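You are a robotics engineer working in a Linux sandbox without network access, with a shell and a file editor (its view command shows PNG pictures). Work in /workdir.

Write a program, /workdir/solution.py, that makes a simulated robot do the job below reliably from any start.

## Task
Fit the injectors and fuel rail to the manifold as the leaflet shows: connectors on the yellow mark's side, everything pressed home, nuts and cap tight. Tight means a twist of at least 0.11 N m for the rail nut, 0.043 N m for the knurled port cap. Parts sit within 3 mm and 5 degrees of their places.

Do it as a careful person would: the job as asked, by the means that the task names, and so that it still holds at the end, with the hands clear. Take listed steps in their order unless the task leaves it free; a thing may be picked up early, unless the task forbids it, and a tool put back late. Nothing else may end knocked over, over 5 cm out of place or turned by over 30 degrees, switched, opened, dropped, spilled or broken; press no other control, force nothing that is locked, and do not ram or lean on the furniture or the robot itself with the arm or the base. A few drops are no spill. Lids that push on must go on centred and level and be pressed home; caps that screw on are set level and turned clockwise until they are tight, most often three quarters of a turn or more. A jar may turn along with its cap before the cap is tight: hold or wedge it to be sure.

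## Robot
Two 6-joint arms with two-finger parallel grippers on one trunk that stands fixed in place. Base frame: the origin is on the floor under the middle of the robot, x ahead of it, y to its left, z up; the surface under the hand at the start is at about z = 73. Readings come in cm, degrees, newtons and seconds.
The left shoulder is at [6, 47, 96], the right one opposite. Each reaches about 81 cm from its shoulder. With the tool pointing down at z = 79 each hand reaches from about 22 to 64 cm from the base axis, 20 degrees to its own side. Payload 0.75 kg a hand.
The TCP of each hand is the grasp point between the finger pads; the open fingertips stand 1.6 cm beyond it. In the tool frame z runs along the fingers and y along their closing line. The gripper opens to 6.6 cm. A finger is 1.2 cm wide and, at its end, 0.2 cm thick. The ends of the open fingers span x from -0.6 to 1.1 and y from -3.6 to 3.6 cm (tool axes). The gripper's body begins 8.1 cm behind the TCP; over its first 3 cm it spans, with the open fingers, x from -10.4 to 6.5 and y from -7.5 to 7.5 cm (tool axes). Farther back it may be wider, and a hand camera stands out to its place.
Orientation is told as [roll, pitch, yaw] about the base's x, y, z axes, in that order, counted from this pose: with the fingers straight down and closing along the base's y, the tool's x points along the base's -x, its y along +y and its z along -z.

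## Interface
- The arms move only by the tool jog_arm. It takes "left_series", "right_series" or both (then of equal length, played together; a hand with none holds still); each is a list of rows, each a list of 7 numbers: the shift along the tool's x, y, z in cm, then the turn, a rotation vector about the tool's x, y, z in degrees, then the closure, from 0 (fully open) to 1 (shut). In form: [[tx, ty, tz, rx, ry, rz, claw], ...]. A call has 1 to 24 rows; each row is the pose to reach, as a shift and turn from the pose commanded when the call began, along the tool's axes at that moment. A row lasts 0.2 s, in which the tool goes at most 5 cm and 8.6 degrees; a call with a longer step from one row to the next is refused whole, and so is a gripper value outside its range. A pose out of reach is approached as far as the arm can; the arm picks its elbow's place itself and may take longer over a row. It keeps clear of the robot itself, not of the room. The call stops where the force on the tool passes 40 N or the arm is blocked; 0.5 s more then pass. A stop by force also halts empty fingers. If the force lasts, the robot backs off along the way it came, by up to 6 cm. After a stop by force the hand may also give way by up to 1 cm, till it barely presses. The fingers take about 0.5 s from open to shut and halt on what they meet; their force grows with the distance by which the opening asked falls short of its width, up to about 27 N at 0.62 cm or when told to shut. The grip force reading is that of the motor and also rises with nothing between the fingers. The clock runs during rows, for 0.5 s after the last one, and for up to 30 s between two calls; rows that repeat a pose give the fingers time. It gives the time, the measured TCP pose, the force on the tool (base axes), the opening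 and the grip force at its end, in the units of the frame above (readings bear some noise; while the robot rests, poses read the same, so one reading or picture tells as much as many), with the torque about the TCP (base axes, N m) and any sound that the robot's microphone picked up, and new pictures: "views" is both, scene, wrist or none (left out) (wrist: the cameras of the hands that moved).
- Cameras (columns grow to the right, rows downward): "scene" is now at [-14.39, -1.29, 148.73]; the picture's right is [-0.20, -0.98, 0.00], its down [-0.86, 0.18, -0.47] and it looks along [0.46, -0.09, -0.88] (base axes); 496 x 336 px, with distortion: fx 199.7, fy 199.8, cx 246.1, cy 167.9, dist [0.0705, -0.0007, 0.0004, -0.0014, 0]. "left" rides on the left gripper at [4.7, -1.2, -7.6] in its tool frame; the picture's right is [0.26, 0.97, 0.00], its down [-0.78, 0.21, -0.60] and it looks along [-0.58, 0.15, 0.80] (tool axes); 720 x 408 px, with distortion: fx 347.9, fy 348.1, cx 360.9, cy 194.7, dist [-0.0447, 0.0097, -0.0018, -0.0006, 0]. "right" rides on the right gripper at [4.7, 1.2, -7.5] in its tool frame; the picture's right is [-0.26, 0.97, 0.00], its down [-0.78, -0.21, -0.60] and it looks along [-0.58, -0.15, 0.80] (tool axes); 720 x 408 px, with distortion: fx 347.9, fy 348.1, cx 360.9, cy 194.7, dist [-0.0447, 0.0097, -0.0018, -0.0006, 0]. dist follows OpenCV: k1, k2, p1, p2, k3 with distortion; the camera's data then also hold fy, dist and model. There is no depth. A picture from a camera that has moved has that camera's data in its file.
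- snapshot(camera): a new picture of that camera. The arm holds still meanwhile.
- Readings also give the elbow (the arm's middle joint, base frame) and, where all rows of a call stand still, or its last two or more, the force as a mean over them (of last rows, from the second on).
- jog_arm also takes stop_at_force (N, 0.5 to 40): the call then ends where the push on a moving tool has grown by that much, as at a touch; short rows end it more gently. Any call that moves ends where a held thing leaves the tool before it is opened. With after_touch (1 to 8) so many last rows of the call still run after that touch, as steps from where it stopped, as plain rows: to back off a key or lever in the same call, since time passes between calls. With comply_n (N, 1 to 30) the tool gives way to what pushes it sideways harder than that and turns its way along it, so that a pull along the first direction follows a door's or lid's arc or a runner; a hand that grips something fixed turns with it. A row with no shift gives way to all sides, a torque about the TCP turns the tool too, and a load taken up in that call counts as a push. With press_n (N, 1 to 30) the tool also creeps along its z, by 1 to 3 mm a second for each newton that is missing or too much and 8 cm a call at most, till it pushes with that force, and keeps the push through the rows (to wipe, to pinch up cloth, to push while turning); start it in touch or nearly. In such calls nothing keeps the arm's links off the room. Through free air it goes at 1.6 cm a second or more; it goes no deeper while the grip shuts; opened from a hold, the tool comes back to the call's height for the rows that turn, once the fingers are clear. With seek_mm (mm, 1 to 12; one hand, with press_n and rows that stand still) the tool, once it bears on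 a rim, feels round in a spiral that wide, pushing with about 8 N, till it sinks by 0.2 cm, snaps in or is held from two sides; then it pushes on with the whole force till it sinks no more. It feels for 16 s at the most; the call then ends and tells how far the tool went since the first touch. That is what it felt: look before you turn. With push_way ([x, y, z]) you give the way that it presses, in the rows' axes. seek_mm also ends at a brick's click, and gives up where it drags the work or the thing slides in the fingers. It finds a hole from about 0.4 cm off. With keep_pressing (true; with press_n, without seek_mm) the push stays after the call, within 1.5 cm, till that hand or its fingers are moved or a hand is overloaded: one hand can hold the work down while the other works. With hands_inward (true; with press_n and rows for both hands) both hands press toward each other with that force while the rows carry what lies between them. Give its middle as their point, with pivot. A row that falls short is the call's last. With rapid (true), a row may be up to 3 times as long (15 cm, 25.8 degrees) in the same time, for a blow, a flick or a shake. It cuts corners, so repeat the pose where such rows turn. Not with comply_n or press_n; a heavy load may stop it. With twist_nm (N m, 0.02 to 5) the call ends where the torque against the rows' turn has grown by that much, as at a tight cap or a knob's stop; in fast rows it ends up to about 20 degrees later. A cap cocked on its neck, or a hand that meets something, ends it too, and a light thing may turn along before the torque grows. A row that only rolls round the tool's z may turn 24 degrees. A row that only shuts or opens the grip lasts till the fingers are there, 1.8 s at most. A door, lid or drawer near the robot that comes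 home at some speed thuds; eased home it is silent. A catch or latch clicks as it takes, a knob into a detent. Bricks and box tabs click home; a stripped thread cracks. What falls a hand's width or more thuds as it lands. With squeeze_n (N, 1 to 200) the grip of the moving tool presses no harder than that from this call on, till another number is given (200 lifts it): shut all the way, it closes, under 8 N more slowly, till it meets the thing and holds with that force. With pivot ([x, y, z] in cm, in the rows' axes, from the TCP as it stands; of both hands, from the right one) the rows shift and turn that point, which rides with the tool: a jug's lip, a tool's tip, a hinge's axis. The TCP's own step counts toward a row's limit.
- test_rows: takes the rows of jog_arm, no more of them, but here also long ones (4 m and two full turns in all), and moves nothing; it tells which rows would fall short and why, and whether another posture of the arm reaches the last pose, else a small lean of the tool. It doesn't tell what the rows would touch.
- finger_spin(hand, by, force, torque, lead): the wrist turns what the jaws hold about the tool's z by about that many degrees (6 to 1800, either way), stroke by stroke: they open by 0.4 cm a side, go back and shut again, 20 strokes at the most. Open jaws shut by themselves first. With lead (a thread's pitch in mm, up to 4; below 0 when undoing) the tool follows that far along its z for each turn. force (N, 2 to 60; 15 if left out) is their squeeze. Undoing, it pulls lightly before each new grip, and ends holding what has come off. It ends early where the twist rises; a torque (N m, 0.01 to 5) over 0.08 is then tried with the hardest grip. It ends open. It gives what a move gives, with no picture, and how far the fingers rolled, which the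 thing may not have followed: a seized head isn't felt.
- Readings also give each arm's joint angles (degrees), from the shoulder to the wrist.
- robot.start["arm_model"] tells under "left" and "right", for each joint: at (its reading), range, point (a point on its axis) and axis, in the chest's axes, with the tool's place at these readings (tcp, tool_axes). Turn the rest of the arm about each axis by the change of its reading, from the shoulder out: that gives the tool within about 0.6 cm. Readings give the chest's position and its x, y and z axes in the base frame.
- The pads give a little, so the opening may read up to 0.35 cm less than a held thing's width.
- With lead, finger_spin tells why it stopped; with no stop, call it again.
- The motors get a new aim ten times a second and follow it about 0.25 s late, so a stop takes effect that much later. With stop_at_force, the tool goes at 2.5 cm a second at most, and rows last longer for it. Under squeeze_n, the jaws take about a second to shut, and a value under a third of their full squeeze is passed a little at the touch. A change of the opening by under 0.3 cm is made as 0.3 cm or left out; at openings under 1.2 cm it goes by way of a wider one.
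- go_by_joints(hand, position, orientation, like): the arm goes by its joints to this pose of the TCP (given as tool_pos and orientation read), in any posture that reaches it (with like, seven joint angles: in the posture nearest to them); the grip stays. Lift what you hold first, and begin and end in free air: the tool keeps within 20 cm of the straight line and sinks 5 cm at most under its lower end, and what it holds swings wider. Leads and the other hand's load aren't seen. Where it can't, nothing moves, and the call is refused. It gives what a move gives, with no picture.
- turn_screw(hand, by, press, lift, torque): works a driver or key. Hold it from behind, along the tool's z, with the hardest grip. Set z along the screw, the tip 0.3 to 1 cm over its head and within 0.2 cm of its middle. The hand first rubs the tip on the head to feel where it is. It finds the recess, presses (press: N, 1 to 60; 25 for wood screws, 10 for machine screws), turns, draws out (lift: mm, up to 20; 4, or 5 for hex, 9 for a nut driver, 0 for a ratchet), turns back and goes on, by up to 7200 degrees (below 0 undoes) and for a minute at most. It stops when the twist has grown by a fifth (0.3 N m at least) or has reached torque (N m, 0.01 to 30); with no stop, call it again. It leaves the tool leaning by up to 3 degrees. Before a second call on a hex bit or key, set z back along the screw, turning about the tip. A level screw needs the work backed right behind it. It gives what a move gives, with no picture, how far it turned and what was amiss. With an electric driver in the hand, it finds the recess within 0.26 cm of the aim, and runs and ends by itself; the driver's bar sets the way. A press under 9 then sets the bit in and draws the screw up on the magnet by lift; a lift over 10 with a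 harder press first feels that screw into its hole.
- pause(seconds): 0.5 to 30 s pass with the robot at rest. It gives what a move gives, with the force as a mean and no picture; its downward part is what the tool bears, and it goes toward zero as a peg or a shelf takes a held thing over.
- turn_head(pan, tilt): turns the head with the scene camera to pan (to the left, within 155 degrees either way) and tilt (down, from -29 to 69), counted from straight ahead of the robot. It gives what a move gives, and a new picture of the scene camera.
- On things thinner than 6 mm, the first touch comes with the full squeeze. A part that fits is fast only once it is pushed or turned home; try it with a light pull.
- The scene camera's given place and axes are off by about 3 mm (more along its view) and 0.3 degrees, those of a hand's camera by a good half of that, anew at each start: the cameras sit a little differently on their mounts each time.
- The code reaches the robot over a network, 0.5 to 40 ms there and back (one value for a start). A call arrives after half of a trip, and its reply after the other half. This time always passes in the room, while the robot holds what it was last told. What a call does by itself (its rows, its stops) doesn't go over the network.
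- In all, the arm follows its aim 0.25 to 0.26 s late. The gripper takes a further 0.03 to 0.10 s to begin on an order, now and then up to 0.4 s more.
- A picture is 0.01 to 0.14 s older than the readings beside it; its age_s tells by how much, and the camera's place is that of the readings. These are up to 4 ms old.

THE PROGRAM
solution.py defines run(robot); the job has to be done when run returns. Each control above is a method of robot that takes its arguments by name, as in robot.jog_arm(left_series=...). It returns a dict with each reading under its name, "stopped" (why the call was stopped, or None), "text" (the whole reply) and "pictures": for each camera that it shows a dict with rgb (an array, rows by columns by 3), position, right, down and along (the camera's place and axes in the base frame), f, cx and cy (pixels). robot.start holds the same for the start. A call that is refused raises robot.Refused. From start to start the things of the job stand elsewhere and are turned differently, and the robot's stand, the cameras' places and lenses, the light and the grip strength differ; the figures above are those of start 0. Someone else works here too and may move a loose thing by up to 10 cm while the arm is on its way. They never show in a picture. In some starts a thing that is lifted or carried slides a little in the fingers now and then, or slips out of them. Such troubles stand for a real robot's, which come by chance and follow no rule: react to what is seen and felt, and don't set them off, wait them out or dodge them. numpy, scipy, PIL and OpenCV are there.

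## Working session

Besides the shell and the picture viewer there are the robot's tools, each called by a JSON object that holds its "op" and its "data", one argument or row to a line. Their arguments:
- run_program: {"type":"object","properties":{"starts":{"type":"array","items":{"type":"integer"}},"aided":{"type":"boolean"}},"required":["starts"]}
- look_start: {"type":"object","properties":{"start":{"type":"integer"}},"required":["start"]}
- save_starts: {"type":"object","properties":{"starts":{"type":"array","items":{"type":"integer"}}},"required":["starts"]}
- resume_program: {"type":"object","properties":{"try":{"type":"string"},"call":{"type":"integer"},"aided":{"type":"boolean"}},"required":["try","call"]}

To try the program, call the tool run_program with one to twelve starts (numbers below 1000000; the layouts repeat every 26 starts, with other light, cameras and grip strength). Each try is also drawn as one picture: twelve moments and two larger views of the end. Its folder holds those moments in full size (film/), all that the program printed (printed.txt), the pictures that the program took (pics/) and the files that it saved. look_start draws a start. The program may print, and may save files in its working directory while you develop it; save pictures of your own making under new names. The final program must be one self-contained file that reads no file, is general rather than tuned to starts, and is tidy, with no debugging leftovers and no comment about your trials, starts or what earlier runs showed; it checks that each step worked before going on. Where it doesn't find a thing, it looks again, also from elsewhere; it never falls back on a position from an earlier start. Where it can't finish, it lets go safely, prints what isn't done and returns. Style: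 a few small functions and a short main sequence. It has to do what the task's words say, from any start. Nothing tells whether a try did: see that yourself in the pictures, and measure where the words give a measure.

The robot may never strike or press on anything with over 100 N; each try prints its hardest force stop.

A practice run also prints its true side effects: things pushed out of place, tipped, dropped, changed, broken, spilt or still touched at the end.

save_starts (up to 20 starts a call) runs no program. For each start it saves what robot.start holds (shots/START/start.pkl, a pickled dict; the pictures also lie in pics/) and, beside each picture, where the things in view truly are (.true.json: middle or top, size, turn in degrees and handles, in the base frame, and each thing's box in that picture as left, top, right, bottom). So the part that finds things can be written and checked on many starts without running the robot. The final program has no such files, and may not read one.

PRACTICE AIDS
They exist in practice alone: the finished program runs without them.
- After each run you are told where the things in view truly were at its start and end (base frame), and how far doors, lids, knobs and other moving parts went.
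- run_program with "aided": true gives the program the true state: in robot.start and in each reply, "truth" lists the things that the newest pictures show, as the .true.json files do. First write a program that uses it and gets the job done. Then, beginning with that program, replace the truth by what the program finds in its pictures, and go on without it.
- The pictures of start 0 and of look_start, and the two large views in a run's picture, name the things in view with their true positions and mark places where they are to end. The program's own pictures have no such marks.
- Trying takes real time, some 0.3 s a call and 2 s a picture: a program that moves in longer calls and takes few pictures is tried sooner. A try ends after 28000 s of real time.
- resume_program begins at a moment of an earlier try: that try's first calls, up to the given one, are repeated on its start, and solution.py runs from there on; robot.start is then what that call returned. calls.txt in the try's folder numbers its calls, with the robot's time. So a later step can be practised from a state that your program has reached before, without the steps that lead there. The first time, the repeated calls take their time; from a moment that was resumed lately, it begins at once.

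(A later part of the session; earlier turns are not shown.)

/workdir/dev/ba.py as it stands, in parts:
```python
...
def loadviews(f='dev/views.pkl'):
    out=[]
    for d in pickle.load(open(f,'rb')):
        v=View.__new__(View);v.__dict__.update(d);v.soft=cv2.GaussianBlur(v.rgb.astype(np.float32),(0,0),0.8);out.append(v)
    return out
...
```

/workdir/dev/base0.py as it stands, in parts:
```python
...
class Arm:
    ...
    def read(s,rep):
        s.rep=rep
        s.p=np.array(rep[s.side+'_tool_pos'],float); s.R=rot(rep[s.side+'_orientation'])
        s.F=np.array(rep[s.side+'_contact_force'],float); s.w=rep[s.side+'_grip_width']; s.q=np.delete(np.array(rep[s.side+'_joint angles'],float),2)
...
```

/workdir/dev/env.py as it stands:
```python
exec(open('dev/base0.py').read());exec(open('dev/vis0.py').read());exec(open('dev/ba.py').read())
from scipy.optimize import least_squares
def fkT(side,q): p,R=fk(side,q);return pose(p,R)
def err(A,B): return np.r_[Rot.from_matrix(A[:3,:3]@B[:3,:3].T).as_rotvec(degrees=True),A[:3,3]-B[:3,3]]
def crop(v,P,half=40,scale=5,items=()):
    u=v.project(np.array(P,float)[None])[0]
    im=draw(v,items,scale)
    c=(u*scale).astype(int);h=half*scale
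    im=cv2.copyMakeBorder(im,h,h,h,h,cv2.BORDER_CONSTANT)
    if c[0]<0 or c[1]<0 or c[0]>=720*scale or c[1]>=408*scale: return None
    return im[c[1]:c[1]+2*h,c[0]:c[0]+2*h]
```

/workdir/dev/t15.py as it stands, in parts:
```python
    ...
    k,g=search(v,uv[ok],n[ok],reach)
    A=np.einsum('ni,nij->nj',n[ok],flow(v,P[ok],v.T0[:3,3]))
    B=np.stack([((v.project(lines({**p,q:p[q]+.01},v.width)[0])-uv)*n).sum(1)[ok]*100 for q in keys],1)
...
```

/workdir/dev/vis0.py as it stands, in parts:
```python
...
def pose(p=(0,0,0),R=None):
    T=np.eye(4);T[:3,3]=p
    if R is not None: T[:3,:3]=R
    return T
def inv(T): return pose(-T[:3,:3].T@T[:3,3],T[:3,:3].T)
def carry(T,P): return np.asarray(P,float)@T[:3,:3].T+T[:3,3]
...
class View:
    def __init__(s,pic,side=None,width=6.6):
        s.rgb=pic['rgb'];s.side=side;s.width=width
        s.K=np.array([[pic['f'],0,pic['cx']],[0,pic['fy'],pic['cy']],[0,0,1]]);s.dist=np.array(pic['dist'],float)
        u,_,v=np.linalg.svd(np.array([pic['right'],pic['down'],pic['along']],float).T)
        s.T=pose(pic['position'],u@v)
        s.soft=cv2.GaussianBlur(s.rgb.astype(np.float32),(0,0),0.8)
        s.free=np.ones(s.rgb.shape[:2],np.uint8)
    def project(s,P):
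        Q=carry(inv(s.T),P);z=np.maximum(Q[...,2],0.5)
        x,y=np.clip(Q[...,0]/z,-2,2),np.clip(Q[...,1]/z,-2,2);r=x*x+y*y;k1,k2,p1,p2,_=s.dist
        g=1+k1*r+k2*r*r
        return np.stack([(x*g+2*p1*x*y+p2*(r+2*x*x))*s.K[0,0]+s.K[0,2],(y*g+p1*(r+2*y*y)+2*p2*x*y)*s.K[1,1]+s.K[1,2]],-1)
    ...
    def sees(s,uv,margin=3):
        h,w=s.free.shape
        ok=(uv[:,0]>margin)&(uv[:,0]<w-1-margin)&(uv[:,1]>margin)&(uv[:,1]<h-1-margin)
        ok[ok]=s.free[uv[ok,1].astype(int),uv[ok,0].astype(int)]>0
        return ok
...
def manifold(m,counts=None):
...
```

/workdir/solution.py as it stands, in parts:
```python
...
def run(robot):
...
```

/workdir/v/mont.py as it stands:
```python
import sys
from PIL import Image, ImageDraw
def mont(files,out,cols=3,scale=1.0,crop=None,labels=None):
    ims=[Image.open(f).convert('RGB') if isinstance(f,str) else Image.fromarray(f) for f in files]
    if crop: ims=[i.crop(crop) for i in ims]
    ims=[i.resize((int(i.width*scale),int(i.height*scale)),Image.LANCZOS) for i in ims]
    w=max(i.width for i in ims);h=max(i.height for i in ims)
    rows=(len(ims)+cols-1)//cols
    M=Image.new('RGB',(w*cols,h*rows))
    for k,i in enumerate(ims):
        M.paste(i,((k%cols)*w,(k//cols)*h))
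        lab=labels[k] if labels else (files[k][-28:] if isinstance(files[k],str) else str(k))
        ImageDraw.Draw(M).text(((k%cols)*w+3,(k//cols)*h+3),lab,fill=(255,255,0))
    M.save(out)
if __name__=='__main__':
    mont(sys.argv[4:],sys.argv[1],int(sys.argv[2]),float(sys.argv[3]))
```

```bash
cd /workdir && cat > dev/t18.py <<'E'
exec(open('dev/env.py').read())
vs=loadviews('dev/views3.pkl')
def best(P,n,half,scale):
    c=[]
    for v in vs:
        u=v.project(np.array([P],float));d=np.linalg.norm(v.T[:3,3]-P)
        if v.width>6.4 and v.sees(u,15)[0] and carry(inv(v.T),P)[2]>0 and v.run[-2:]=='43': c.append((d,v))
    c.sort(key=lambda t:t[0]);c=c[:n]
    return [crop(v,P,half,scale) for d,v in c]
mont(best([42.5,-33.7,73.5],5,30,5)+best([39.7,-18.1,73.8],5,30,5)+best([32.4,23.7,73.5],5,30,5),'v/a.png',5)
import collections
names=collections.Counter();ex={}
for s in range(26):
    for c in ['scene','left','right']:
        j=json.load(open(f'shots/{s}/pics/000_{c}.true.json'))
        for t in j['things']:
            names[t['name']]+=1;ex[t['name']]=t
            if 'leaf' in t['name'] or 'sheet' in t['name']: 
                if c=='scene':print(s,t['centre'],t['size'],t['yaw'],t['tilt'])
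print(names);print(j.keys())
for t in ex.values(): print(t)
E
python3 dev/t18.py
```

```text
4 [72.8, -17.7, 86.3] [42.0, 19.3, 26.5] -85.0 0
14 [73.6, -4.8, 86.3] [42.0, 19.3, 26.5] -94.0 0
16 [72.4, -14.1, 86.3] [42.0, 19.3, 26.5] -79.0 0
Counter({'tested injector': 312, 'orange injector seal': 297, 'rail spacer': 153, 'rail nut': 132, 'red fuel rail': 78, 'pressure regulator': 78, 'drilled board': 72, 'knurled port cap': 69, 'leaflet': 9})
dict_keys(['time_s', 'things'])
{'name': 'orange injector seal', 'centre': [44.7, -8.0, 73.5], 'size': [1.9, 1.9, 1.1], 'yaw': -129.0, 'tilt': 0, 'foot_top_z': [73.0, 74.1], 'box': [453, 101, 468, 116]}
{'name': 'rail spacer', 'centre': [35.8, -20.4, 74.2], 'size': [1.8, 1.8, 2.5], 'yaw': -43.0, 'tilt': 0, 'foot_top_z': [73.0, 75.5], 'box': [348, 60, 364, 79]}
{'name': 'red fuel rail', 'centre': [44.0, -33.1, 75.3], 'size': [33.4, 6.5, 4.7], 'yaw': -87.0, 'tilt': 0, 'foot_top_z': [73.0, 77.7], 'box': [171, 98, 396, 174]}
{'name': 'tested injector', 'centre': [42.9, 35.7, 73.9], 'size': [1.7, 3.7, 7.0], 'yaw': -45.0, 'tilt': 90, 'foot_top_z': [73.0, 74.7]}
{'name': 'rail nut', 'centre': [36.5, -27.6, 73.5], 'size': [1.4, 1.6, 1.0], 'yaw': 18.0, 'tilt': 0, 'foot_top_z': [73.0, 74.0], 'box': [299, 81, 312, 96]}
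{'name': 'pressure regulator', 'centre': [43.2, 15.5, 75.1], 'size': [4.1, 4.1, 5.2], 'yaw': 37.0, 'tilt': 78, 'foot_top_z': [71.9, 78.2], 'box': [621, 36, 671, 74]}
{'name': 'knurled port cap', 'centre': [50.8, -36.7, 73.8], 'size': [1.6, 1.6, 1.5], 'yaw': 19.0, 'tilt': 0, 'foot_top_z': [73.0, 74.5], 'box': [277, 187, 288, 200]}
{'name': 'drilled board', 'centre': [58.0, 22.5, 74.2], 'size': [24.4, 5.2, 2.4], 'yaw': -90.0, 'tilt': 0, 'foot_top_z': [73.0, 75.4]}
{'name': 'leaflet', 'centre': [72.4, -14.1, 86.3], 'size': [42.0, 19.3, 26.5], 'yaw': -79.0, 'tilt': 0, 'foot_top_z': [73.0, 99.5], 'box': [233, 207, 597, 417]}
```

View /workdir/v/a.png

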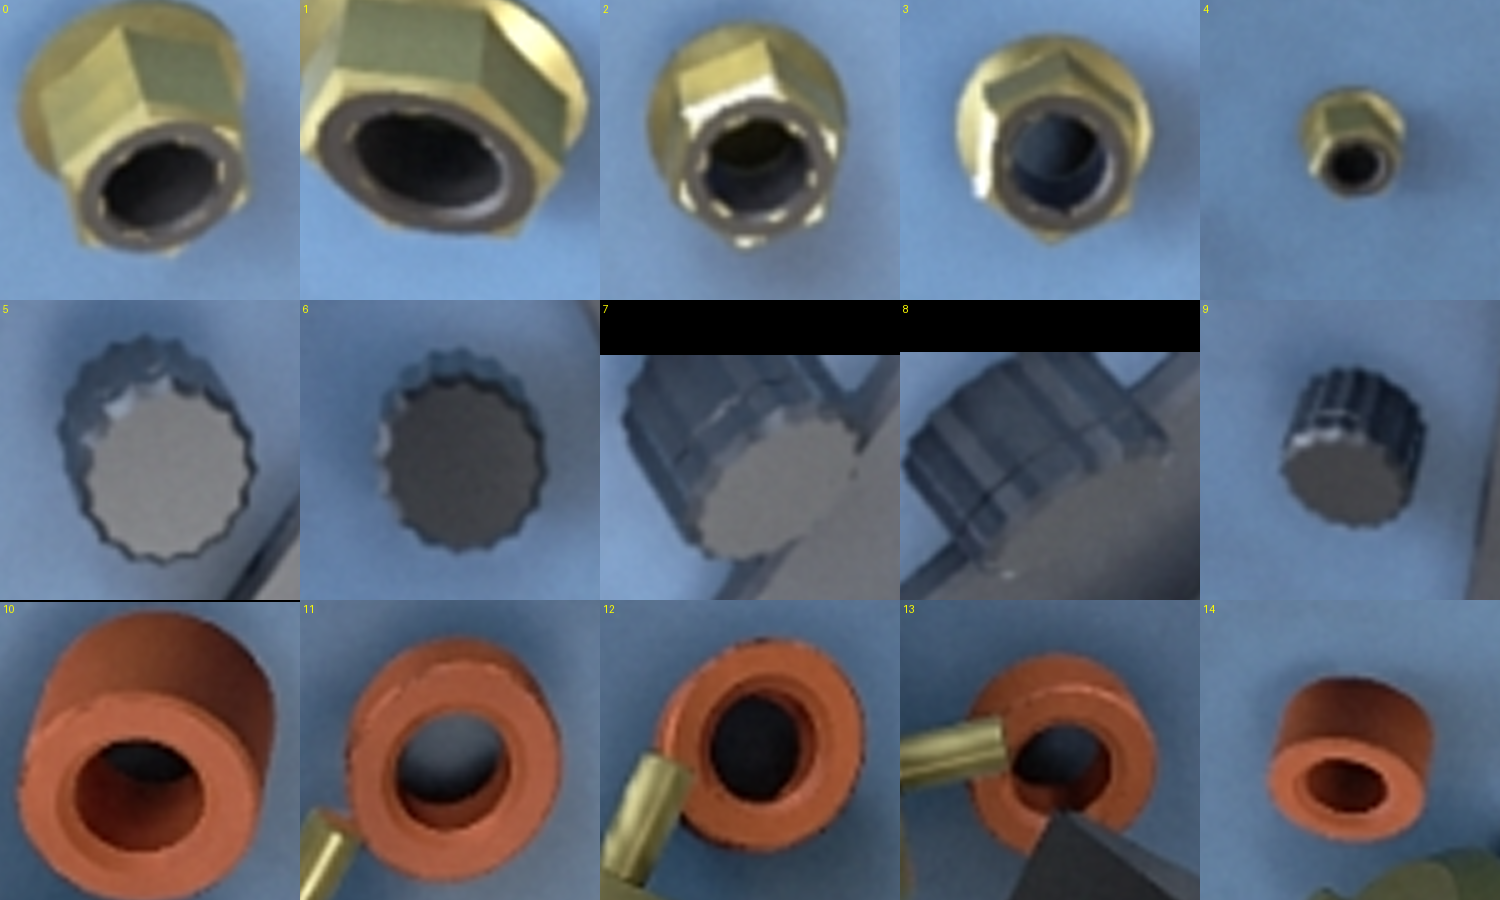

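```bash
cd /workdir && cat > dev/t19.py <<'E'
exec(open('dev/env.py').read())
rows={};tabs=[]
for s in range(26):
    r=pickle.load(open(f'shots/{s}/start.pkl','rb'))
    for c in ['left','right','scene']:
        im=r['pictures'][c]['rgb'];f=im.astype(float)+1
        m=(f[...,2]>1.25*f[...,0])&(f[...,2]>70)&(f[...,1]>f[...,0]*1.05)
        t=np.median(f[m],0);tabs.append(np.r_[t,t[0]/t[1],t[2]/t[1],m.mean()])
        if c=='scene': continue
        for th in json.load(open(f'shots/{s}/pics/000_{c}.true.json'))['things']:
            if 'box' not in th: continue
            l,tp,rr,b=th['box'];cx,cy=(l+rr)//2,(tp+b)//2;h=int(max(rr-l,b-tp)*.6)+2
            if th['name'] in('red fuel rail','drilled board','leaflet'): h=25
            if cx-h<0 or cy-h<0 or cx+h>=im.shape[1] or cy+h>=im.shape[0]: continue
            cr=im[cy-h:cy+h,cx-h:cx+h]
            if m[cy-h:cy+h,cx-h:cx+h].mean()<.3: continue
            rows.setdefault(th['name'],[]).append(cv2.resize(cr,(64,64),interpolation=cv2.INTER_CUBIC))
tabs=np.array(tabs);print(np.percentile(tabs,[0,10,50,90,100],axis=0))
ims=[]
for n,l in rows.items():
    k=56 if n in('tested injector',) else 28
    l=l[:k];ims+=l+[np.zeros((64,64,3),np.uint8)]*(k-len(l))
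mont(ims,'v/a.png',28,labels=['']*len(ims))
print({(pickle.load(open(f'shots/{s}/start.pkl','rb'))['pictures']['left']['rgb'].shape,round(pickle.load(open(f'shots/{s}/start.pkl','rb'))['pictures']['left']['f'])) for s in range(26)})
E
python3 dev/t19.py; python3 v/mont.py v/b.png 6 0.62 $(for s in $(seq 0 25); do echo shots/$s/pics/000_scene.png; done)
```

```text
[[ 87.   111.   135.     0.76   1.12   0.07]
 [ 99.4  120.7  149.4    0.79   1.16   0.12]
 [116.   140.   169.5    0.82   1.21   0.31]
 [136.9  164.2  198.     0.85   1.27   0.4 ]
 [160.   186.   221.     0.88   1.36   0.5 ]]
{((408, 720, 3), 348)}
```

View /workdir/v/a.png

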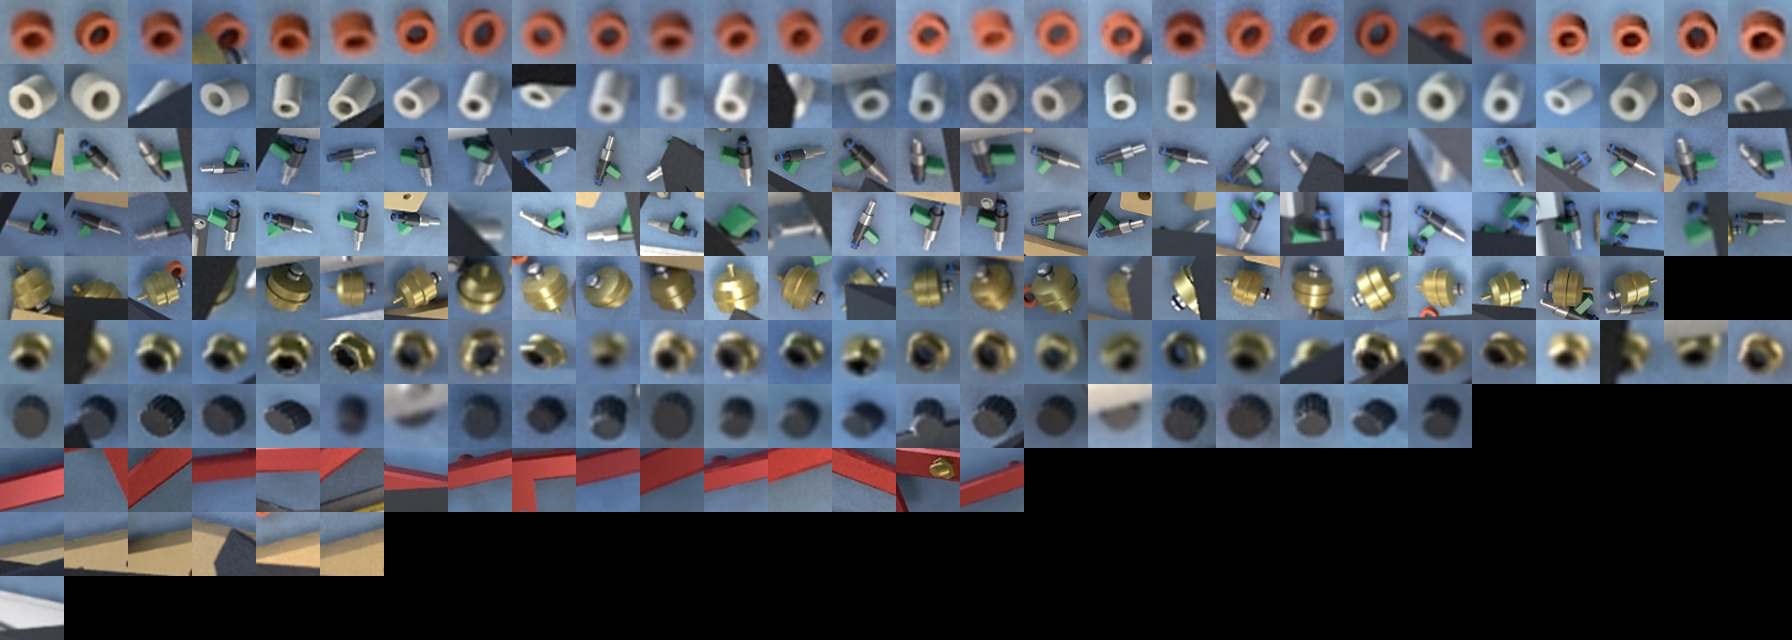

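View /workdir/v/b.png

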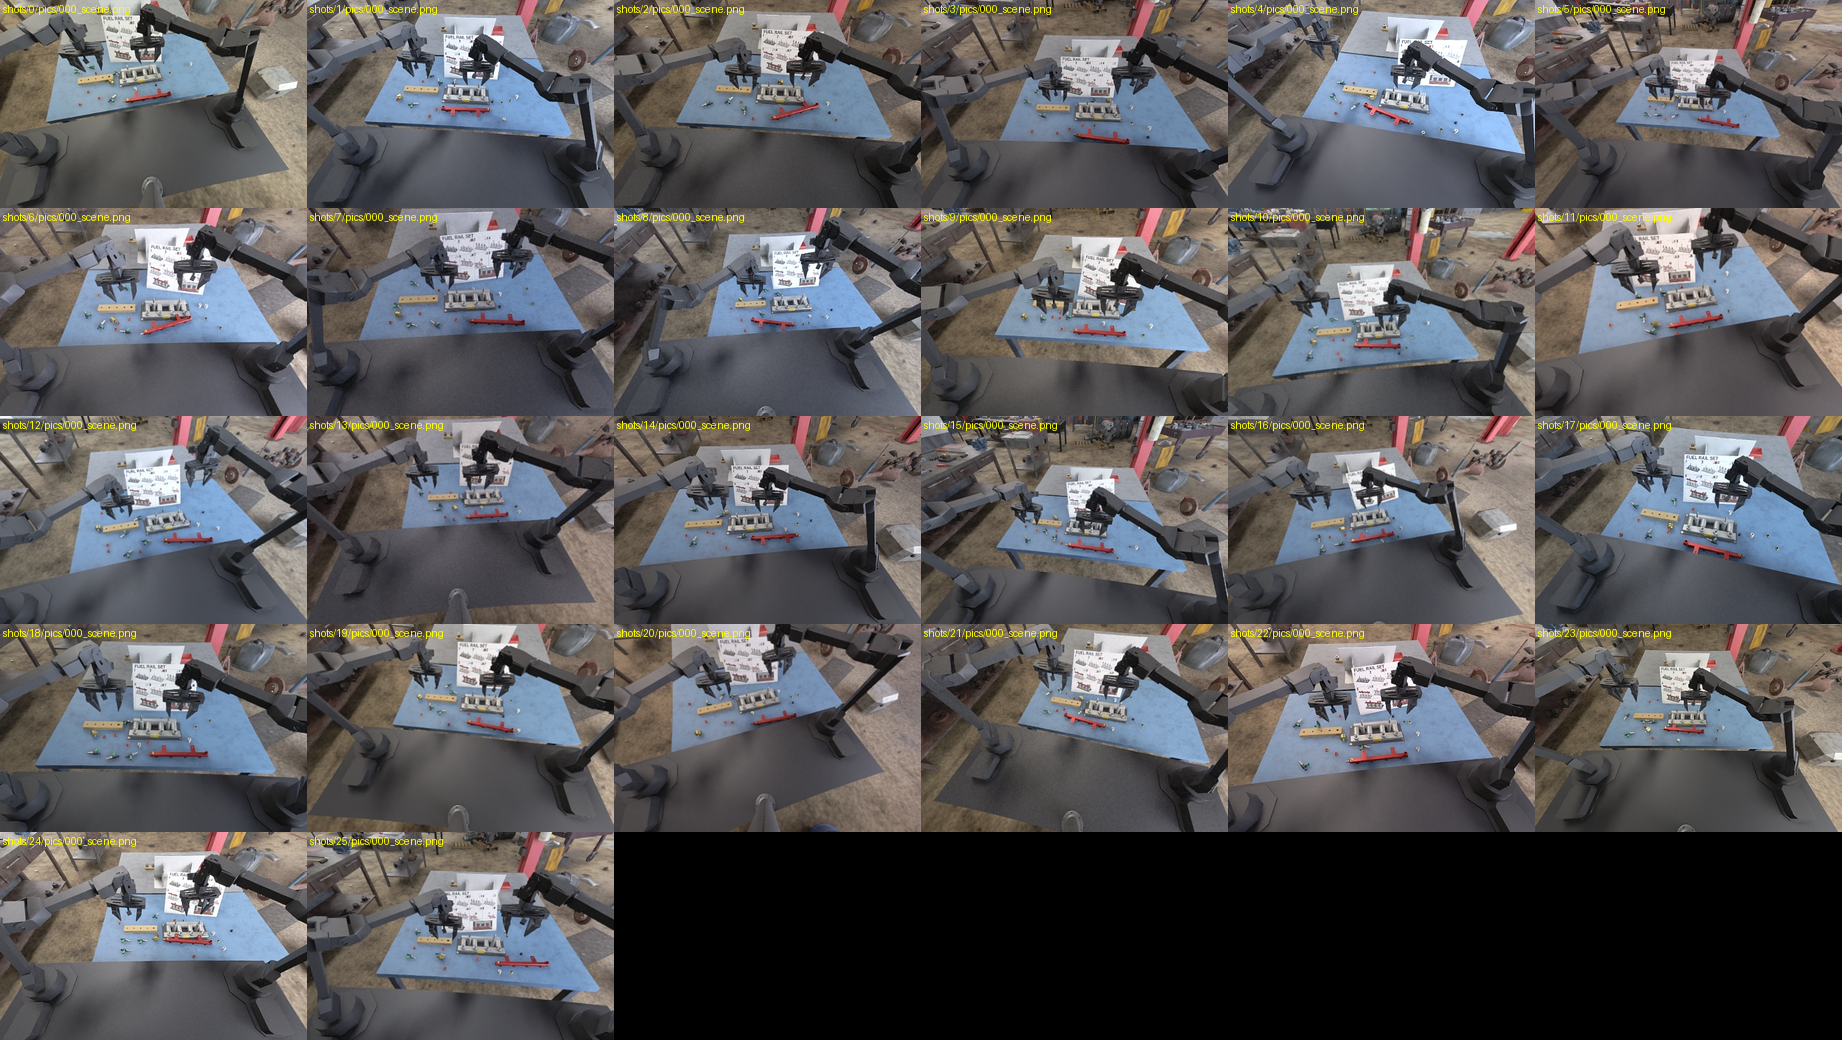

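```bash
cd /workdir && mkdir -p src && cat > src/a_geometry.py <<'E'
"""Fit seals, injectors, spacers, rail, nuts, regulator and cap to the manifold.

Lengths are in cm and angles in degrees. A pose is a 4 x 4 matrix, and most helpers take
whole stacks of them. Every part is found by fitting a model of it to the pictures.
"""
from dataclasses import dataclass
from functools import cached_property, lru_cache
from itertools import product

import cv2
import numpy as np
from scipy.optimize import least_squares
from scipy.spatial.transform import Rotation

TABLE = 73.0
UP = np.array([0.0, 0.0, 1.0])
EYE = np.eye(4)
RANDOM = np.random.default_rng(0)


class Trouble(Exception):
    """A step did not work out."""


# ---------------------------------------------------------------- poses

def unit(v):
    return v / np.linalg.norm(v, axis=-1, keepdims=True)


def at(*place):
    """A shift, given as x, y, z or as one array of points."""
    p = np.asarray(place[0], float) if len(place) == 1 else np.stack(np.broadcast_arrays(*place), -1)
    T = np.tile(EYE, p.shape[:-1] + (1, 1))
    T[..., :3, 3] = p
    return T


def turn(vector):
    """A turn, given as a rotation vector."""
    vector = np.asarray(vector, float)
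    T = at(np.zeros(vector.shape))
    R = Rotation.from_rotvec(vector.reshape(-1, 3), degrees=True).as_matrix()
    T[..., :3, :3] = R.reshape(vector.shape + (3,))
    return T


def rx(angle):
    return turn(np.multiply.outer(angle, (1, 0, 0)))


def ry(angle):
    return turn(np.multiply.outer(angle, (0, 1, 0)))


def rz(angle):
    return turn(np.multiply.outer(angle, (0, 0, 1)))


def inv(T):
    return np.linalg.inv(T)


def carry(T, points):
    return np.asarray(points, float) @ np.swapaxes(T[..., :3, :3], -1, -2) + \
        (T[..., None, :3, 3] if np.ndim(points) > 1 else T[..., :3, 3])


def twist(x, pivot=(0, 0, 0)):
    """A turn by x[:3] about the pivot, then a shift by x[3:]."""
    return at(pivot + x[..., 3:]) @ turn(x[..., :3]) @ at(np.negative(pivot))


def rotation_of(T):
    return Rotation.from_matrix(T[..., :3, :3]).as_rotvec(degrees=True)


def yaw_of(T):
    return np.degrees(np.arctan2(T[..., 1, 0], T[..., 0, 0]))


def tilt_of(T):
    return np.degrees(np.arccos(np.clip(T[..., 2, 2], -1, 1)))


def apart(a, b):
    return np.linalg.norm(np.subtract(a, b), axis=-1)


def grid(*axes):
    """All combinations of the given values, one column for each."""
    return np.array(list(product(*axes)), float).T


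DOWN = ry(180)
E
cat > src/b_shapes.py <<'E'


# ---------------------------------------------------------------- models of the things

class Shape:
    """Coloured cylinders and boxes, with the edges that they show in a picture."""

    def __init__(self, step):
        self.step, self.solids, self.lines, self.flanks = step, [], [], []

    def spread(self, length, least=2):
        n = max(least, round(length / self.step))
        return (np.arange(n) + 0.5) / n

    def line(self, a, b):
        t = self.spread(apart(a, b))
        self.lines.append((a + np.outer(t, b - a), np.tile(unit(b - a), (len(t), 1))))

    def circle(self, T, radius):
        around = T @ rz(360 * self.spread(6.3 * radius, 12))
        self.lines.append((carry(around, (radius, 0, 0)), around[:, :3, 1]))

    def cylinder(self, colour, radius, z0, z1, T=EYE, rims=(0, 1), flanks=True):
        self.solids.append((colour, T @ at(0, 0, (z0 + z1) / 2), np.array([radius, radius, (z1 - z0) / 2]), True))
        for end in rims:
            self.circle(T @ at(0, 0, (z0, z1)[end]), radius)
        if flanks:
            along = T @ at(0, 0, z0 + (z1 - z0) * self.spread(z1 - z0))
            self.flanks.append((along[:, :3, 3], T[:3, 2], radius))

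    def box(self, colour, low, high, T=EYE, edges=True):
        self.solids.append((colour, T @ at(np.add(low, high) / 2), np.subtract(high, low) / 2, False))
        corners = carry(T, list(product(*zip(low, high))))
        for i, bit in product(range(8), (1, 2, 4)):
            if edges and not i & bit:
                self.line(corners[i], corners[i + bit])

    def distance(self, points):
        """Distance of points from the surface, negative inside."""
        best = np.full(points.shape[:-1], np.inf)
        for _, T, half, is_round in self.solids:
            p = np.abs((points - T[:3, 3]) @ T[:3, :3])
            d = np.stack([np.hypot(p[..., 0], p[..., 1]), p[..., 2]], -1) - half[1:] if is_round else p - half
            best = np.minimum(best, np.linalg.norm(np.maximum(d, 0), axis=-1) + np.minimum(d.max(-1), 0))
        return best

    def hides(self, points, eye, grow=-0.03):
        """Which of the points the shape hides from the eye."""
        hidden = np.zeros(len(points), bool)
        for _, T, half, is_round in self.solids:
            half = half + grow
            p, d = (points - T[:3, 3]) @ T[:3, :3], (eye - points) @ T[:3, :3] + 1e-9
            a, b = (-half - p) / d, (half - p) / d
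            enter, leave = np.minimum(a, b).max(1), np.maximum(a, b).min(1)
            if is_round:
                A, B = (d[:, :2] ** 2).sum(1), (p * d)[:, :2].sum(1)
                root = np.sqrt(np.maximum(B * B - A * ((p[:, :2] ** 2).sum(1) - half[0] ** 2), 0))
                enter, leave = np.maximum(enter, (-B - root) / A), np.minimum(leave, (root - B) / A)
            hidden |= np.maximum(enter, 0) < np.minimum(leave, 1)
        return hidden

    def edges(self, eye):
        """Points on the edges seen from the eye, and the edges' directions."""
        lines = list(self.lines)
        for (middle, axis, radius), sign in product(self.flanks, (1, -1)):
            out = eye - middle[0] - axis * (axis @ (eye - middle[0]))
            k = min(radius / np.linalg.norm(out), 1)
            offset = radius * (k * unit(out) + sign * np.sqrt(1 - k * k) * np.cross(axis, unit(out)))
            lines.append((middle + offset, np.tile(axis, (len(middle), 1))))
        points, ways = map(np.concatenate, zip(*lines))
        seen = ~self.hides(points, eye)
        return points[seen], ways[seen]

    @cached_property
    def skin(self):
        """Points all over the surface, with their normals and colours."""
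        points, normals, colours = [], [], []
        for colour, T, half, is_round in self.solids:
            faces = half.prod() / half
            n = int(8 * faces.sum() / self.step ** 2) + 8
            p, normal = RANDOM.uniform(-1, 1, (n, 3)), np.eye(3)[RANDOM.choice(3, n, p=faces / faces.sum())]
            normal *= np.sign(p)
            p = np.where(normal != 0, normal, p)
            if is_round:
                p[:, :2] = unit(p[:, :2]) * np.abs(p[:, :2]).max(1, keepdims=True)
                normal[:, :2] = p[:, :2] * (normal[:, 2:] == 0)
            points.append(carry(T, p * half))
            normals.append(normal @ T[:3, :3].T)
            colours.append(np.full(n, list(COLOURS).index(colour)))
        points, normals, colours = map(np.concatenate, (points, normals, colours))
        keep = RANDOM.permutation(np.flatnonzero(self.distance(points + 0.02 * normals) > 0))
        return points[keep], normals[keep], colours[keep]

    @cached_property
    def bounds(self):
        return self.skin[0].min(0), self.skin[0].max(0)

    @cached_property
    def middle(self):
        return np.mean(self.bounds, 0)


PORTS = at(0, np.array([-12, -4, 4, 12]), 0)
STUDS = at(4.2, np.array([-8, 8]), 0)
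PORT_TOP, POST_TOP, STUD_TOP = 4.33, 8.97, 13.25
RAIL_TOP, RAIL_END = 3.3, 14.3


def manifold_shape():
    s = Shape(0.4)
    s.box("grey", (-3.4, -16.33, 0), (11.38, 16.33, 0.75))
    s.box("light", (-2.04, -15.55, 0.75), (2.19, 15.55, 2.45))
    s.box("yellow", (-2.06, -2.42, 1.6), (-1.08, 2.42, 2.47))
    s.cylinder("light", 2.2, -13.4, 13.4, at(9.21, 0, 2.67) @ rx(90))
    for port in PORTS:
        s.cylinder("light", 1.47, 2.45, PORT_TOP, port)
        s.circle(port @ at(0, 0, PORT_TOP), 1.02)
        s.cylinder("light", 1.7, 2.19, 9.21, port @ at(0, 0, 2.33) @ ry(90), rims=())
    for stud in STUDS:
        s.cylinder("light", 1.2, 0.75, POST_TOP, stud, rims=(1,))
        s.cylinder("grey", 0.38, POST_TOP, STUD_TOP, stud)
    for x, y in product((-2.42, 10.75), (-15.54, 15.54)):
        s.cylinder("light", 0.49, 0.75, 0.98, at(x, y, 0), rims=(1,), flanks=False)
    return s


def rail_shape():
    s = Shape(0.3)
    s.box("red", (-1.1, -15.8, 1.4), (1.1, 15.8, RAIL_TOP - 0.3))
    s.box("red", (-0.83, -15.55, 1.1), (0.83, 15.55, RAIL_TOP))
    for port in PORTS:
        s.cylinder("red", 1.05, 0, 1.2, port, rims=(0,))
    for stud in STUDS:
        s.box("red", (-3.37, -1.2, RAIL_TOP - 0.35), (1.2, 1.2, RAIL_TOP), stud)
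        s.circle(stud @ at(0, 0, RAIL_TOP), 0.43)
    s.cylinder("red", 1.08, RAIL_TOP, 4.5, at(0, -RAIL_END, 0))
    s.circle(at(0, -RAIL_END, 4.5), 0.8)
    s.cylinder("brass", 0.7, RAIL_TOP, 3.7, at(0, RAIL_END, 0))
    s.cylinder("brass", 0.38, 3.7, 4.7, at(0, RAIL_END, 0))
    s.cylinder("grey", 0.33, 15.8, 17.55, at(0, 0, 2.3) @ rx(-90))
    return s


def injector_shape():
    s = Shape(0.15)
    s.cylinder("grey", 0.43, 0, 1.6, rims=(0,))
    s.cylinder("grey", 0.8, 1.6, 3.0, rims=(0,))
    s.cylinder("dark", 0.85, 3.0, 5.2)
    s.cylinder("dark", 0.53, 5.2, 7.0, rims=(1,))
    s.cylinder("blue", 0.68, 6.2, 6.55)
    s.box("green", (-3.0, -0.55, -0.55), (-0.5, 0.55, 0.55), at(0, 0, 4.0) @ ry(20))
    return s


def regulator_shape():
    s = Shape(0.2)
    s.cylinder("grey", 0.52, 0, 1.3, rims=(0,))
    s.cylinder("dark", 0.66, 0.3, 0.56)
    s.cylinder("brass", 1.81, 1.3, 3.55)
    s.cylinder("brass", 2.07, 2.27, 2.53)
    s.cylinder("brass", 1.3, 3.55, 4.05, rims=(1,), flanks=False)
    s.cylinder("brass", 0.24, 4.05, 5.15)
    return s


def ring_shape(colour, radius, height, hole=None):
    s = Shape(0.12)
    s.cylinder(colour, radius, 0, height)
    for z in (0, height) if hole else ():
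        s.circle(at(0, 0, z), hole)
    return s


def nut_shape():
    s = ring_shape("brass", 0.75, 0.15)
    s.cylinder("brass", 0.62, 0.15, 1.0, rims=(1,))
    s.circle(at(0, 0, 1.0), 0.38)
    return s


def board_shape():
    s = Shape(0.4)
    s.box("wood", (-2.6, -12.25, 0), (2.6, 12.25, 2.35))
    return s


def leaflet_shape():
    """A tent card; its origin is under the middle of the front edge."""
    s = Shape(1.0)
    s.box("white", (0, -21, 0), (0.2, 21, 28.2), ry(20))
    return s
E
cat > src/c_vision.py <<'E'


# ---------------------------------------------------------------- pictures

# Each colour as ranges of log(red / green), log(blue / green) and log brightness against the table.
COLOURS = {
    "table": ((-0.9, -0.1), (0.1, 0.6), (-1.6, 0.4)),
    "light": ((-0.1, 0.15), (-0.2, 0.08), (-0.25, 2)),
    "white": ((-0.1, 0.15), (-0.2, 0.08), (-0.1, 2)),
    "grey": ((-0.11, 0.2), (-0.2, 0.1), (-1.2, 2)),
    "dark": ((-0.25, 0.25), (-0.2, 0.3), (-4, -0.45)),
    "red": ((0.45, 3), (-0.15, 0.4), (-4, 1)),
    "orange": ((0.45, 2), (-1.2, -0.12), (-2.5, 1)),
    "brass": ((-0.1, 0.4), (-2, -0.2), (-2, 2)),
    "wood": ((0.05, 0.35), (-0.6, -0.15), (-1, 1)),
    "yellow": ((0, 0.35), (-3, -0.5), (-0.6, 2)),
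    "green": ((-2, -0.2), (-0.8, -0.05), (-2.5, 1)),
    "blue": ((-3, -0.4), (0.4, 2), (-1.6, 0.2)),
}
TABLE_TINT = np.array([0.82, 1.0, 1.21])


class View:
    """A picture with its camera's pose, and a mask of what the robot's own fingers leave free."""

    def __init__(self, picture):
        self.rgb = picture["rgb"]
        self.focus, self.centre = np.array([picture["f"], picture["fy"]]), np.array([picture["cx"], picture["cy"]])
        self.dist = np.array(picture["dist"], float)
        self.pose = at(picture["position"])
        axes = np.transpose([picture["right"], picture["down"], picture["along"]])
        self.pose[:3, :3] = Rotation.from_matrix(axes).as_matrix()
        self.free = np.ones(self.rgb.shape[:2], np.uint8)

    @property
    def eye(self):
        return self.pose[:3, 3]

    @cached_property
    def smooth(self):
        return cv2.GaussianBlur((255 * (self.rgb / 255) ** 0.8).astype(np.float32), (0, 0), 0.8)

    @cached_property
    def colours(self):
        """For each pixel and colour, how well they match, from 0 to 255."""
        rgb = cv2.GaussianBlur(self.rgb.astype(np.float32), (0, 0), 0.7) + 4
        r, g, b = rgb.transpose(2, 0, 1)
        table = (b > 1.25 * r) & (g > 1.05 * r) & (b > 1.05 * g) & (b > 70) & (self.free > 0)
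        tint = np.median(rgb[table], 0) if table.sum() > 3000 else 140 * TABLE_TINT
        r, g, b = np.log(rgb * (TABLE_TINT / tint).astype(np.float32)).transpose(2, 0, 1)
        maps = []
        for ranges in COLOURS.values():
            inside = [np.minimum(x - low, high - x) / soft
                      for x, (low, high), soft in zip((r - g, b - g, g), ranges, (0.08, 0.08, 0.3))]
            maps.append((255 * np.clip(np.min(inside, 0) + 0.5, 0, 1)).astype(np.uint8))
        return np.array(maps)

    def project(self, points):
        p = (points - self.eye) @ self.pose[:3, :3]
        x, y = np.moveaxis(np.clip(p[..., :2] / np.maximum(p[..., 2:], 0.2), -2, 2), -1, 0)
        k1, k2, p1, p2, _ = self.dist
        r = x * x + y * y
        k = 1 + k1 * r + k2 * r * r + 2 * (p1 * y + p2 * x)
        return np.stack([x * k + p2 * r, y * k + p1 * r], -1) * self.focus + self.centre

    def on_level(self, pixels, z):
        """Where the rays through the pixels reach this height."""
        flat = cv2.undistortPoints(((pixels - self.centre) / self.focus).reshape(-1, 1, 2), np.eye(3), self.dist)
        rays = np.c_[flat[:, 0], np.ones(len(flat))] @ self.pose[:3, :3].T
        return self.eye + rays * (z - self.eye[2]) / np.minimum(rays[:, 2:], -1e-3)

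    def cells(self, pixels):
        """Row and column of each pixel, and whether it is free to see."""
        size = np.array(self.free.shape[::-1])
        u, v = np.moveaxis(np.clip(pixels + 0.5, 0, size - 1).astype(int), -1, 0)
        return v, u, (self.free[v, u] > 0) & ((pixels > 2) & (pixels < size - 3)).all(-1)

    def sees(self, points):
        return self.cells(self.project(points))[2]

    def cover(self, points):
        """Mask out the outline of these points."""
        hull = cv2.convexHull(self.project(points).round().astype(np.int32))
        cv2.fillPoly(self.free, [hull], 0)
        cv2.polylines(self.free, [hull], True, 0, 6)

    def outline(self, shape, T, blockers=()):
        """The shape's visible edge points, their pixels and the edges' normals in the picture."""
        points, ways = shape.edges(carry(inv(T), self.eye))
        points, ways = carry(T, points), ways @ T[:3, :3].T
        pixels = self.project(points)
        tangents = self.project(points + 0.01 * ways) - pixels
        seen = self.cells(pixels)[2] & (np.linalg.norm(tangents, axis=1) > 0.02)
        seen[seen] = ~hidden(points[seen], self.eye, blockers)
        return points[seen], pixels[seen], unit(tangents[seen])[:, ::-1] * (1, -1)

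    def steps(self, pixels, normals, reach):
        """Offsets and strengths of the colour steps met along each normal."""
        offsets = np.arange(-reach - 1, reach + 1.1, 0.5)
        profile = 0
        for aside in (-1.2, 0, 1.2):
            start = pixels + aside * normals[:, ::-1] * (1, -1)
            line = (start[:, None] + normals[:, None] * offsets[:, None]).astype(np.float32)
            profile = profile + cv2.remap(self.smooth, line, None, cv2.INTER_LINEAR, borderMode=cv2.BORDER_REPLICATE)
        slope = np.linalg.norm(profile[:, 2:] - profile[:, :-2], axis=2) / 5.2
        before, here, after = slope[:, :-2], slope[:, 1:-1], slope[:, 2:]
        peak = (here >= before) & (here > after) & (here > 2)
        nudge = 0.25 * (before - after) / np.minimum(before - 2 * here + after, -1e-6)
        return offsets[2:-2] + np.where(peak, nudge, 0), np.where(peak, here / (here + 6), 0)

    def flow(self, points, pivot):
        """How far the points move in the picture for each unit of a twist about the pivot."""
        moved = carry(twist(0.01 * np.eye(6), pivot), points)
        return np.moveaxis(self.project(moved) - self.project(points), 0, -1) * 100


def hidden(points, eye, things, grow=-0.03):
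    result = np.zeros(len(points), bool)
    for thing in things:
        back = inv(thing.pose)
        result |= thing.shape.hides(carry(back, points), carry(back, eye), grow)
    return result


def fit_edges(views, shape, T, doubt, pivot=None, blockers=(), reaches=(8, 4, 3)):
    """Move the shape's edges onto those in the pictures; gives the pose and the share that matches.

    doubt tells how far the pose may be off, in degrees and cm: one figure each, or three.
    """
    pivot = carry(T, shape.middle) if pivot is None else pivot
    prior, x = np.diag(np.repeat(doubt, 6 // len(doubt)) ** -2.0), np.zeros(6)
    for reach in reaches:
        found = []
        for view in views:
            points, pixels, normals = view.outline(shape, twist(x, pivot) @ T, blockers)
            if len(points) > 5:
                flow = np.einsum("ni,nij->nj", normals, view.flow(points, pivot + x[3:]))
                found.append((*view.steps(pixels, normals, reach), flow))
        if not found:
            return T, 0.0
        offsets, strengths, flow = map(np.concatenate, zip(*found))
        dx = np.zeros(6)
        for blur in np.geomspace(reach / 2, max(reach / 5, 0.7), 6):
            weights = strengths * np.exp(-0.5 * ((offsets - (flow @ dx)[:, None]) / blur) ** 2)
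            total = weights.sum(1)
            match = total / (total + 0.15)
            pull = flow.T * match / (4 * blur ** 2)
            dx = np.linalg.solve(pull @ flow + prior, pull @ ((weights * offsets).sum(1) / (total + 1e-9)) - prior @ x)
        x += dx
    return twist(x, pivot) @ T, match.mean()


def edge_scores(view, shape, poses, blur=2.5):
    """How well the shape's edges match the picture at each of many poses near the first."""
    gx, gy = cv2.Sobel(view.smooth, -1, 1, 0) / 8, cv2.Sobel(view.smooth, -1, 0, 1) / 8
    maps = []
    for angle in np.arange(8) * np.pi / 8:
        c, s = np.float32([np.cos(angle), np.sin(angle)])
        m = np.maximum(np.linalg.norm(gx * c + gy * s, axis=2) - 1.5 * np.linalg.norm(gy * c - gx * s, axis=2), 0)
        m = cv2.GaussianBlur(m / (m + 4) * view.free, (0, 0), blur)
        maps.append(m - cv2.GaussianBlur(m, (0, 0), 4 * blur))
    points, ways = shape.edges(carry(inv(poses[0]), view.eye))
    pick = RANDOM.permutation(len(points))[:400]
    points, ways = points[pick], ways[pick]
    dx, dy = (view.project(carry(poses[0], points + 0.01 * ways)) - view.project(carry(poses[0], points))).T
    bins = np.round(np.arctan2(dx, -dy) * 8 / np.pi).astype(int) % 8
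    v, u, seen = view.cells(view.project(carry(poses, points)))
    return (np.array(maps)[bins, v, u] * seen).mean(1)


def colour_scores(views, shape, poses):
    """How well the shape's colours match the pictures at each pose, from -1 to 1."""
    points, normals, colours = (a[:200] for a in shape.skin)
    total = count = 0
    for view in views:
        eyes = carry(inv(poses), view.eye)
        facing = np.maximum((unit(eyes[:, None] - points) * normals).sum(-1), 0)
        v, u, seen = view.cells(view.project(carry(poses, points)))
        total += (facing * seen * (view.colours[colours, v, u] / 127.5 - 1)).sum(1)
        count += (facing * (0.5 + 0.5 * seen)).sum(1)
    return total / count


def search(views, shape, poses, doubt):
    """Start from many poses and breed the one whose colours match best."""
    for scale in (1, 0.6, 0.35, 0.2, 0.1):
        scores = colour_scores(views, shape, poses)
        best = poses[np.argsort(-scores)[:20]]
        parents = np.repeat(best, 15, 0)
        x = RANDOM.normal(size=(len(parents), 6)) * np.repeat(doubt, 6 // len(doubt)) * scale
        poses = np.concatenate([best, twist(x, carry(parents, shape.middle)) @ parents])
    return best[0], scores.max()
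E
cat > dev/lib.py <<'E'
import glob,pickle,json,sys,time
sys.path.insert(0,'/workdir/v');from mont import mont
for _f in sorted(glob.glob('/workdir/src/[a-z]_*.py')): exec(compile(open(_f).read(),_f,'exec'))
np.set_printoptions(precision=2,suppress=True,linewidth=170)
def draw(view,items,scale=2):
    im=cv2.resize(view.rgb,None,fx=scale,fy=scale,interpolation=cv2.INTER_CUBIC)
    for shape,T in items:
        _,uv,n=view.outline(shape,T)
        for p,q in zip(uv,n):
            t=q[::-1]*[1,-1]*0.5
            cv2.line(im,tuple((((p-t)+.5)*scale*16-8).astype(int)),tuple((((p+t)+.5)*scale*16-8).astype(int)),(255,0,255) ,1,cv2.LINE_AA,4)
    return im
def crop(v,P,cm=4,size=240,items=()):
    P=np.array(P,float);u=v.project(P[None])[0];half=cm*v.focus[0]/apart(P,v.eye);scale=size/2/half
    M=np.array([[scale,0,size/2-scale*u[0]],[0,scale,size/2-scale*u[1]]])
    im=cv2.warpAffine(v.rgb,M,(size,size),flags=cv2.INTER_CUBIC)
    for shape,T in items:
        _,uv,n=v.outline(shape,T)
        for p in uv:
            cv2.circle(im,tuple((16*(M@np.r_[p,1])).astype(int)),8,(255,0,255),-1,cv2.LINE_AA,4)
    return im
def oldviews():
    out=[]
    for d in pickle.load(open('/workdir/dev/views3.pkl','rb')):
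        if d['width']<6.4: continue
        v=View.__new__(View);v.rgb=d['rgb'];v.free=d['free'];v.pose=d['T'];v.dist=d['dist'];K=d['K'];v.focus=np.array([K[0,0],K[1,1]]);v.centre=K[:2,2].copy();v.run=d['run'];v.i=d['i'];out.append(v)
    return out
E
cat > dev/t20.py <<'E'
exec(open('/workdir/dev/lib.py').read())
vs=oldviews()
def near(P,dmax,run='43'): return [v for v in vs if v.run[-2:]==run and v.sees(np.array([P],float))[0] and apart(v.eye,P)<dmax]
inj=injector_shape()
for P in([28.5,33.7,73.85],[32.5,-3.1,74.2]):
    sel=sorted(near(np.array(P),30),key=lambda v:apart(v.eye,P));sel=[v for v in sel if apart(v.eye,P)>12][:3]
    t=time.time();N=1500
    poses=at(P+RANDOM.normal(size=(N,3))*[.7,.7,0])@rz(RANDOM.uniform(0,360,N))@ry(90)@rz(RANDOM.uniform(0,360,N))@at(0,0,-3.5)
    T,sc=search(sel,inj,poses,(10,.4));t1=time.time()-t
    T2,q=fit_edges(sel,inj,T,(5,.2));print(sc,q,t1,time.time()-t,carry(T2,[0,0,3.5]),T2[:3,:3].T.ravel())
    mont([crop(v,P,4.5,400,[(inj,X)]) for X in(T,T2) for v in sel],'v/a.png' if P[1]>0 else 'v/b.png',3)
    pickle.dump(T2,open('dev/Tinj%d.pkl'%(P[1]>0),'wb'))
mont(['v/a.png','v/b.png'],'v/c.png',1,.8)
E
python3 dev/t20.py; python3 - <<'E'
import pickle
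print({(tuple(pickle.load(open(f'/workdir/shots/{s}/start.pkl','rb'))['chest position'])) for s in range(26)})
E
```

```text
0.6680167466992875 0.4114943381117145 0.30219316482543945 0.33356308937072754 [28.64 34.66 73.59] [ 0.13  0.96 -0.25 -0.02 -0.25 -0.97 -0.99  0.13 -0.02]
0.5969413581453793 0.39855934526394793 0.2800722122192383 0.3112821578979492 [31.9  -2.55 73.34] [-0.79  0.38 -0.48  0.59  0.27 -0.76 -0.16 -0.88 -0.44]
{(-0.0, -0.0, 96.01), (-0.0, 0.0, 96.0), (-0.01, -0.01, 96.0), (0.0, 0.01, 95.98), (0.01, 0.02, 96.01), (-0.02, 0.01, 96.0), (0.02, -0.01, 96.01), (0.0, 0.01, 96.01), (0.0, 0.01, 96.0), (-0.01, -0.0, 96.0), (-0.02, -0.01, 96.01), (0.01, -0.0, 96.01), (0.01, -0.0, 96.0), (0.0, -0.01, 96.01), (-0.0, -0.01, 96.0), (-0.0, -0.02, 96.02), (-0.0, 0.02, 96.01), (0.0, 0.02, 96.0), (-0.01, -0.0, 95.99), (0.01, 0.01, 96.01), (0.01, 0.01, 96.0), (-0.01, 0.01, 96.0), (-0.0, -0.01, 95.99)}
```

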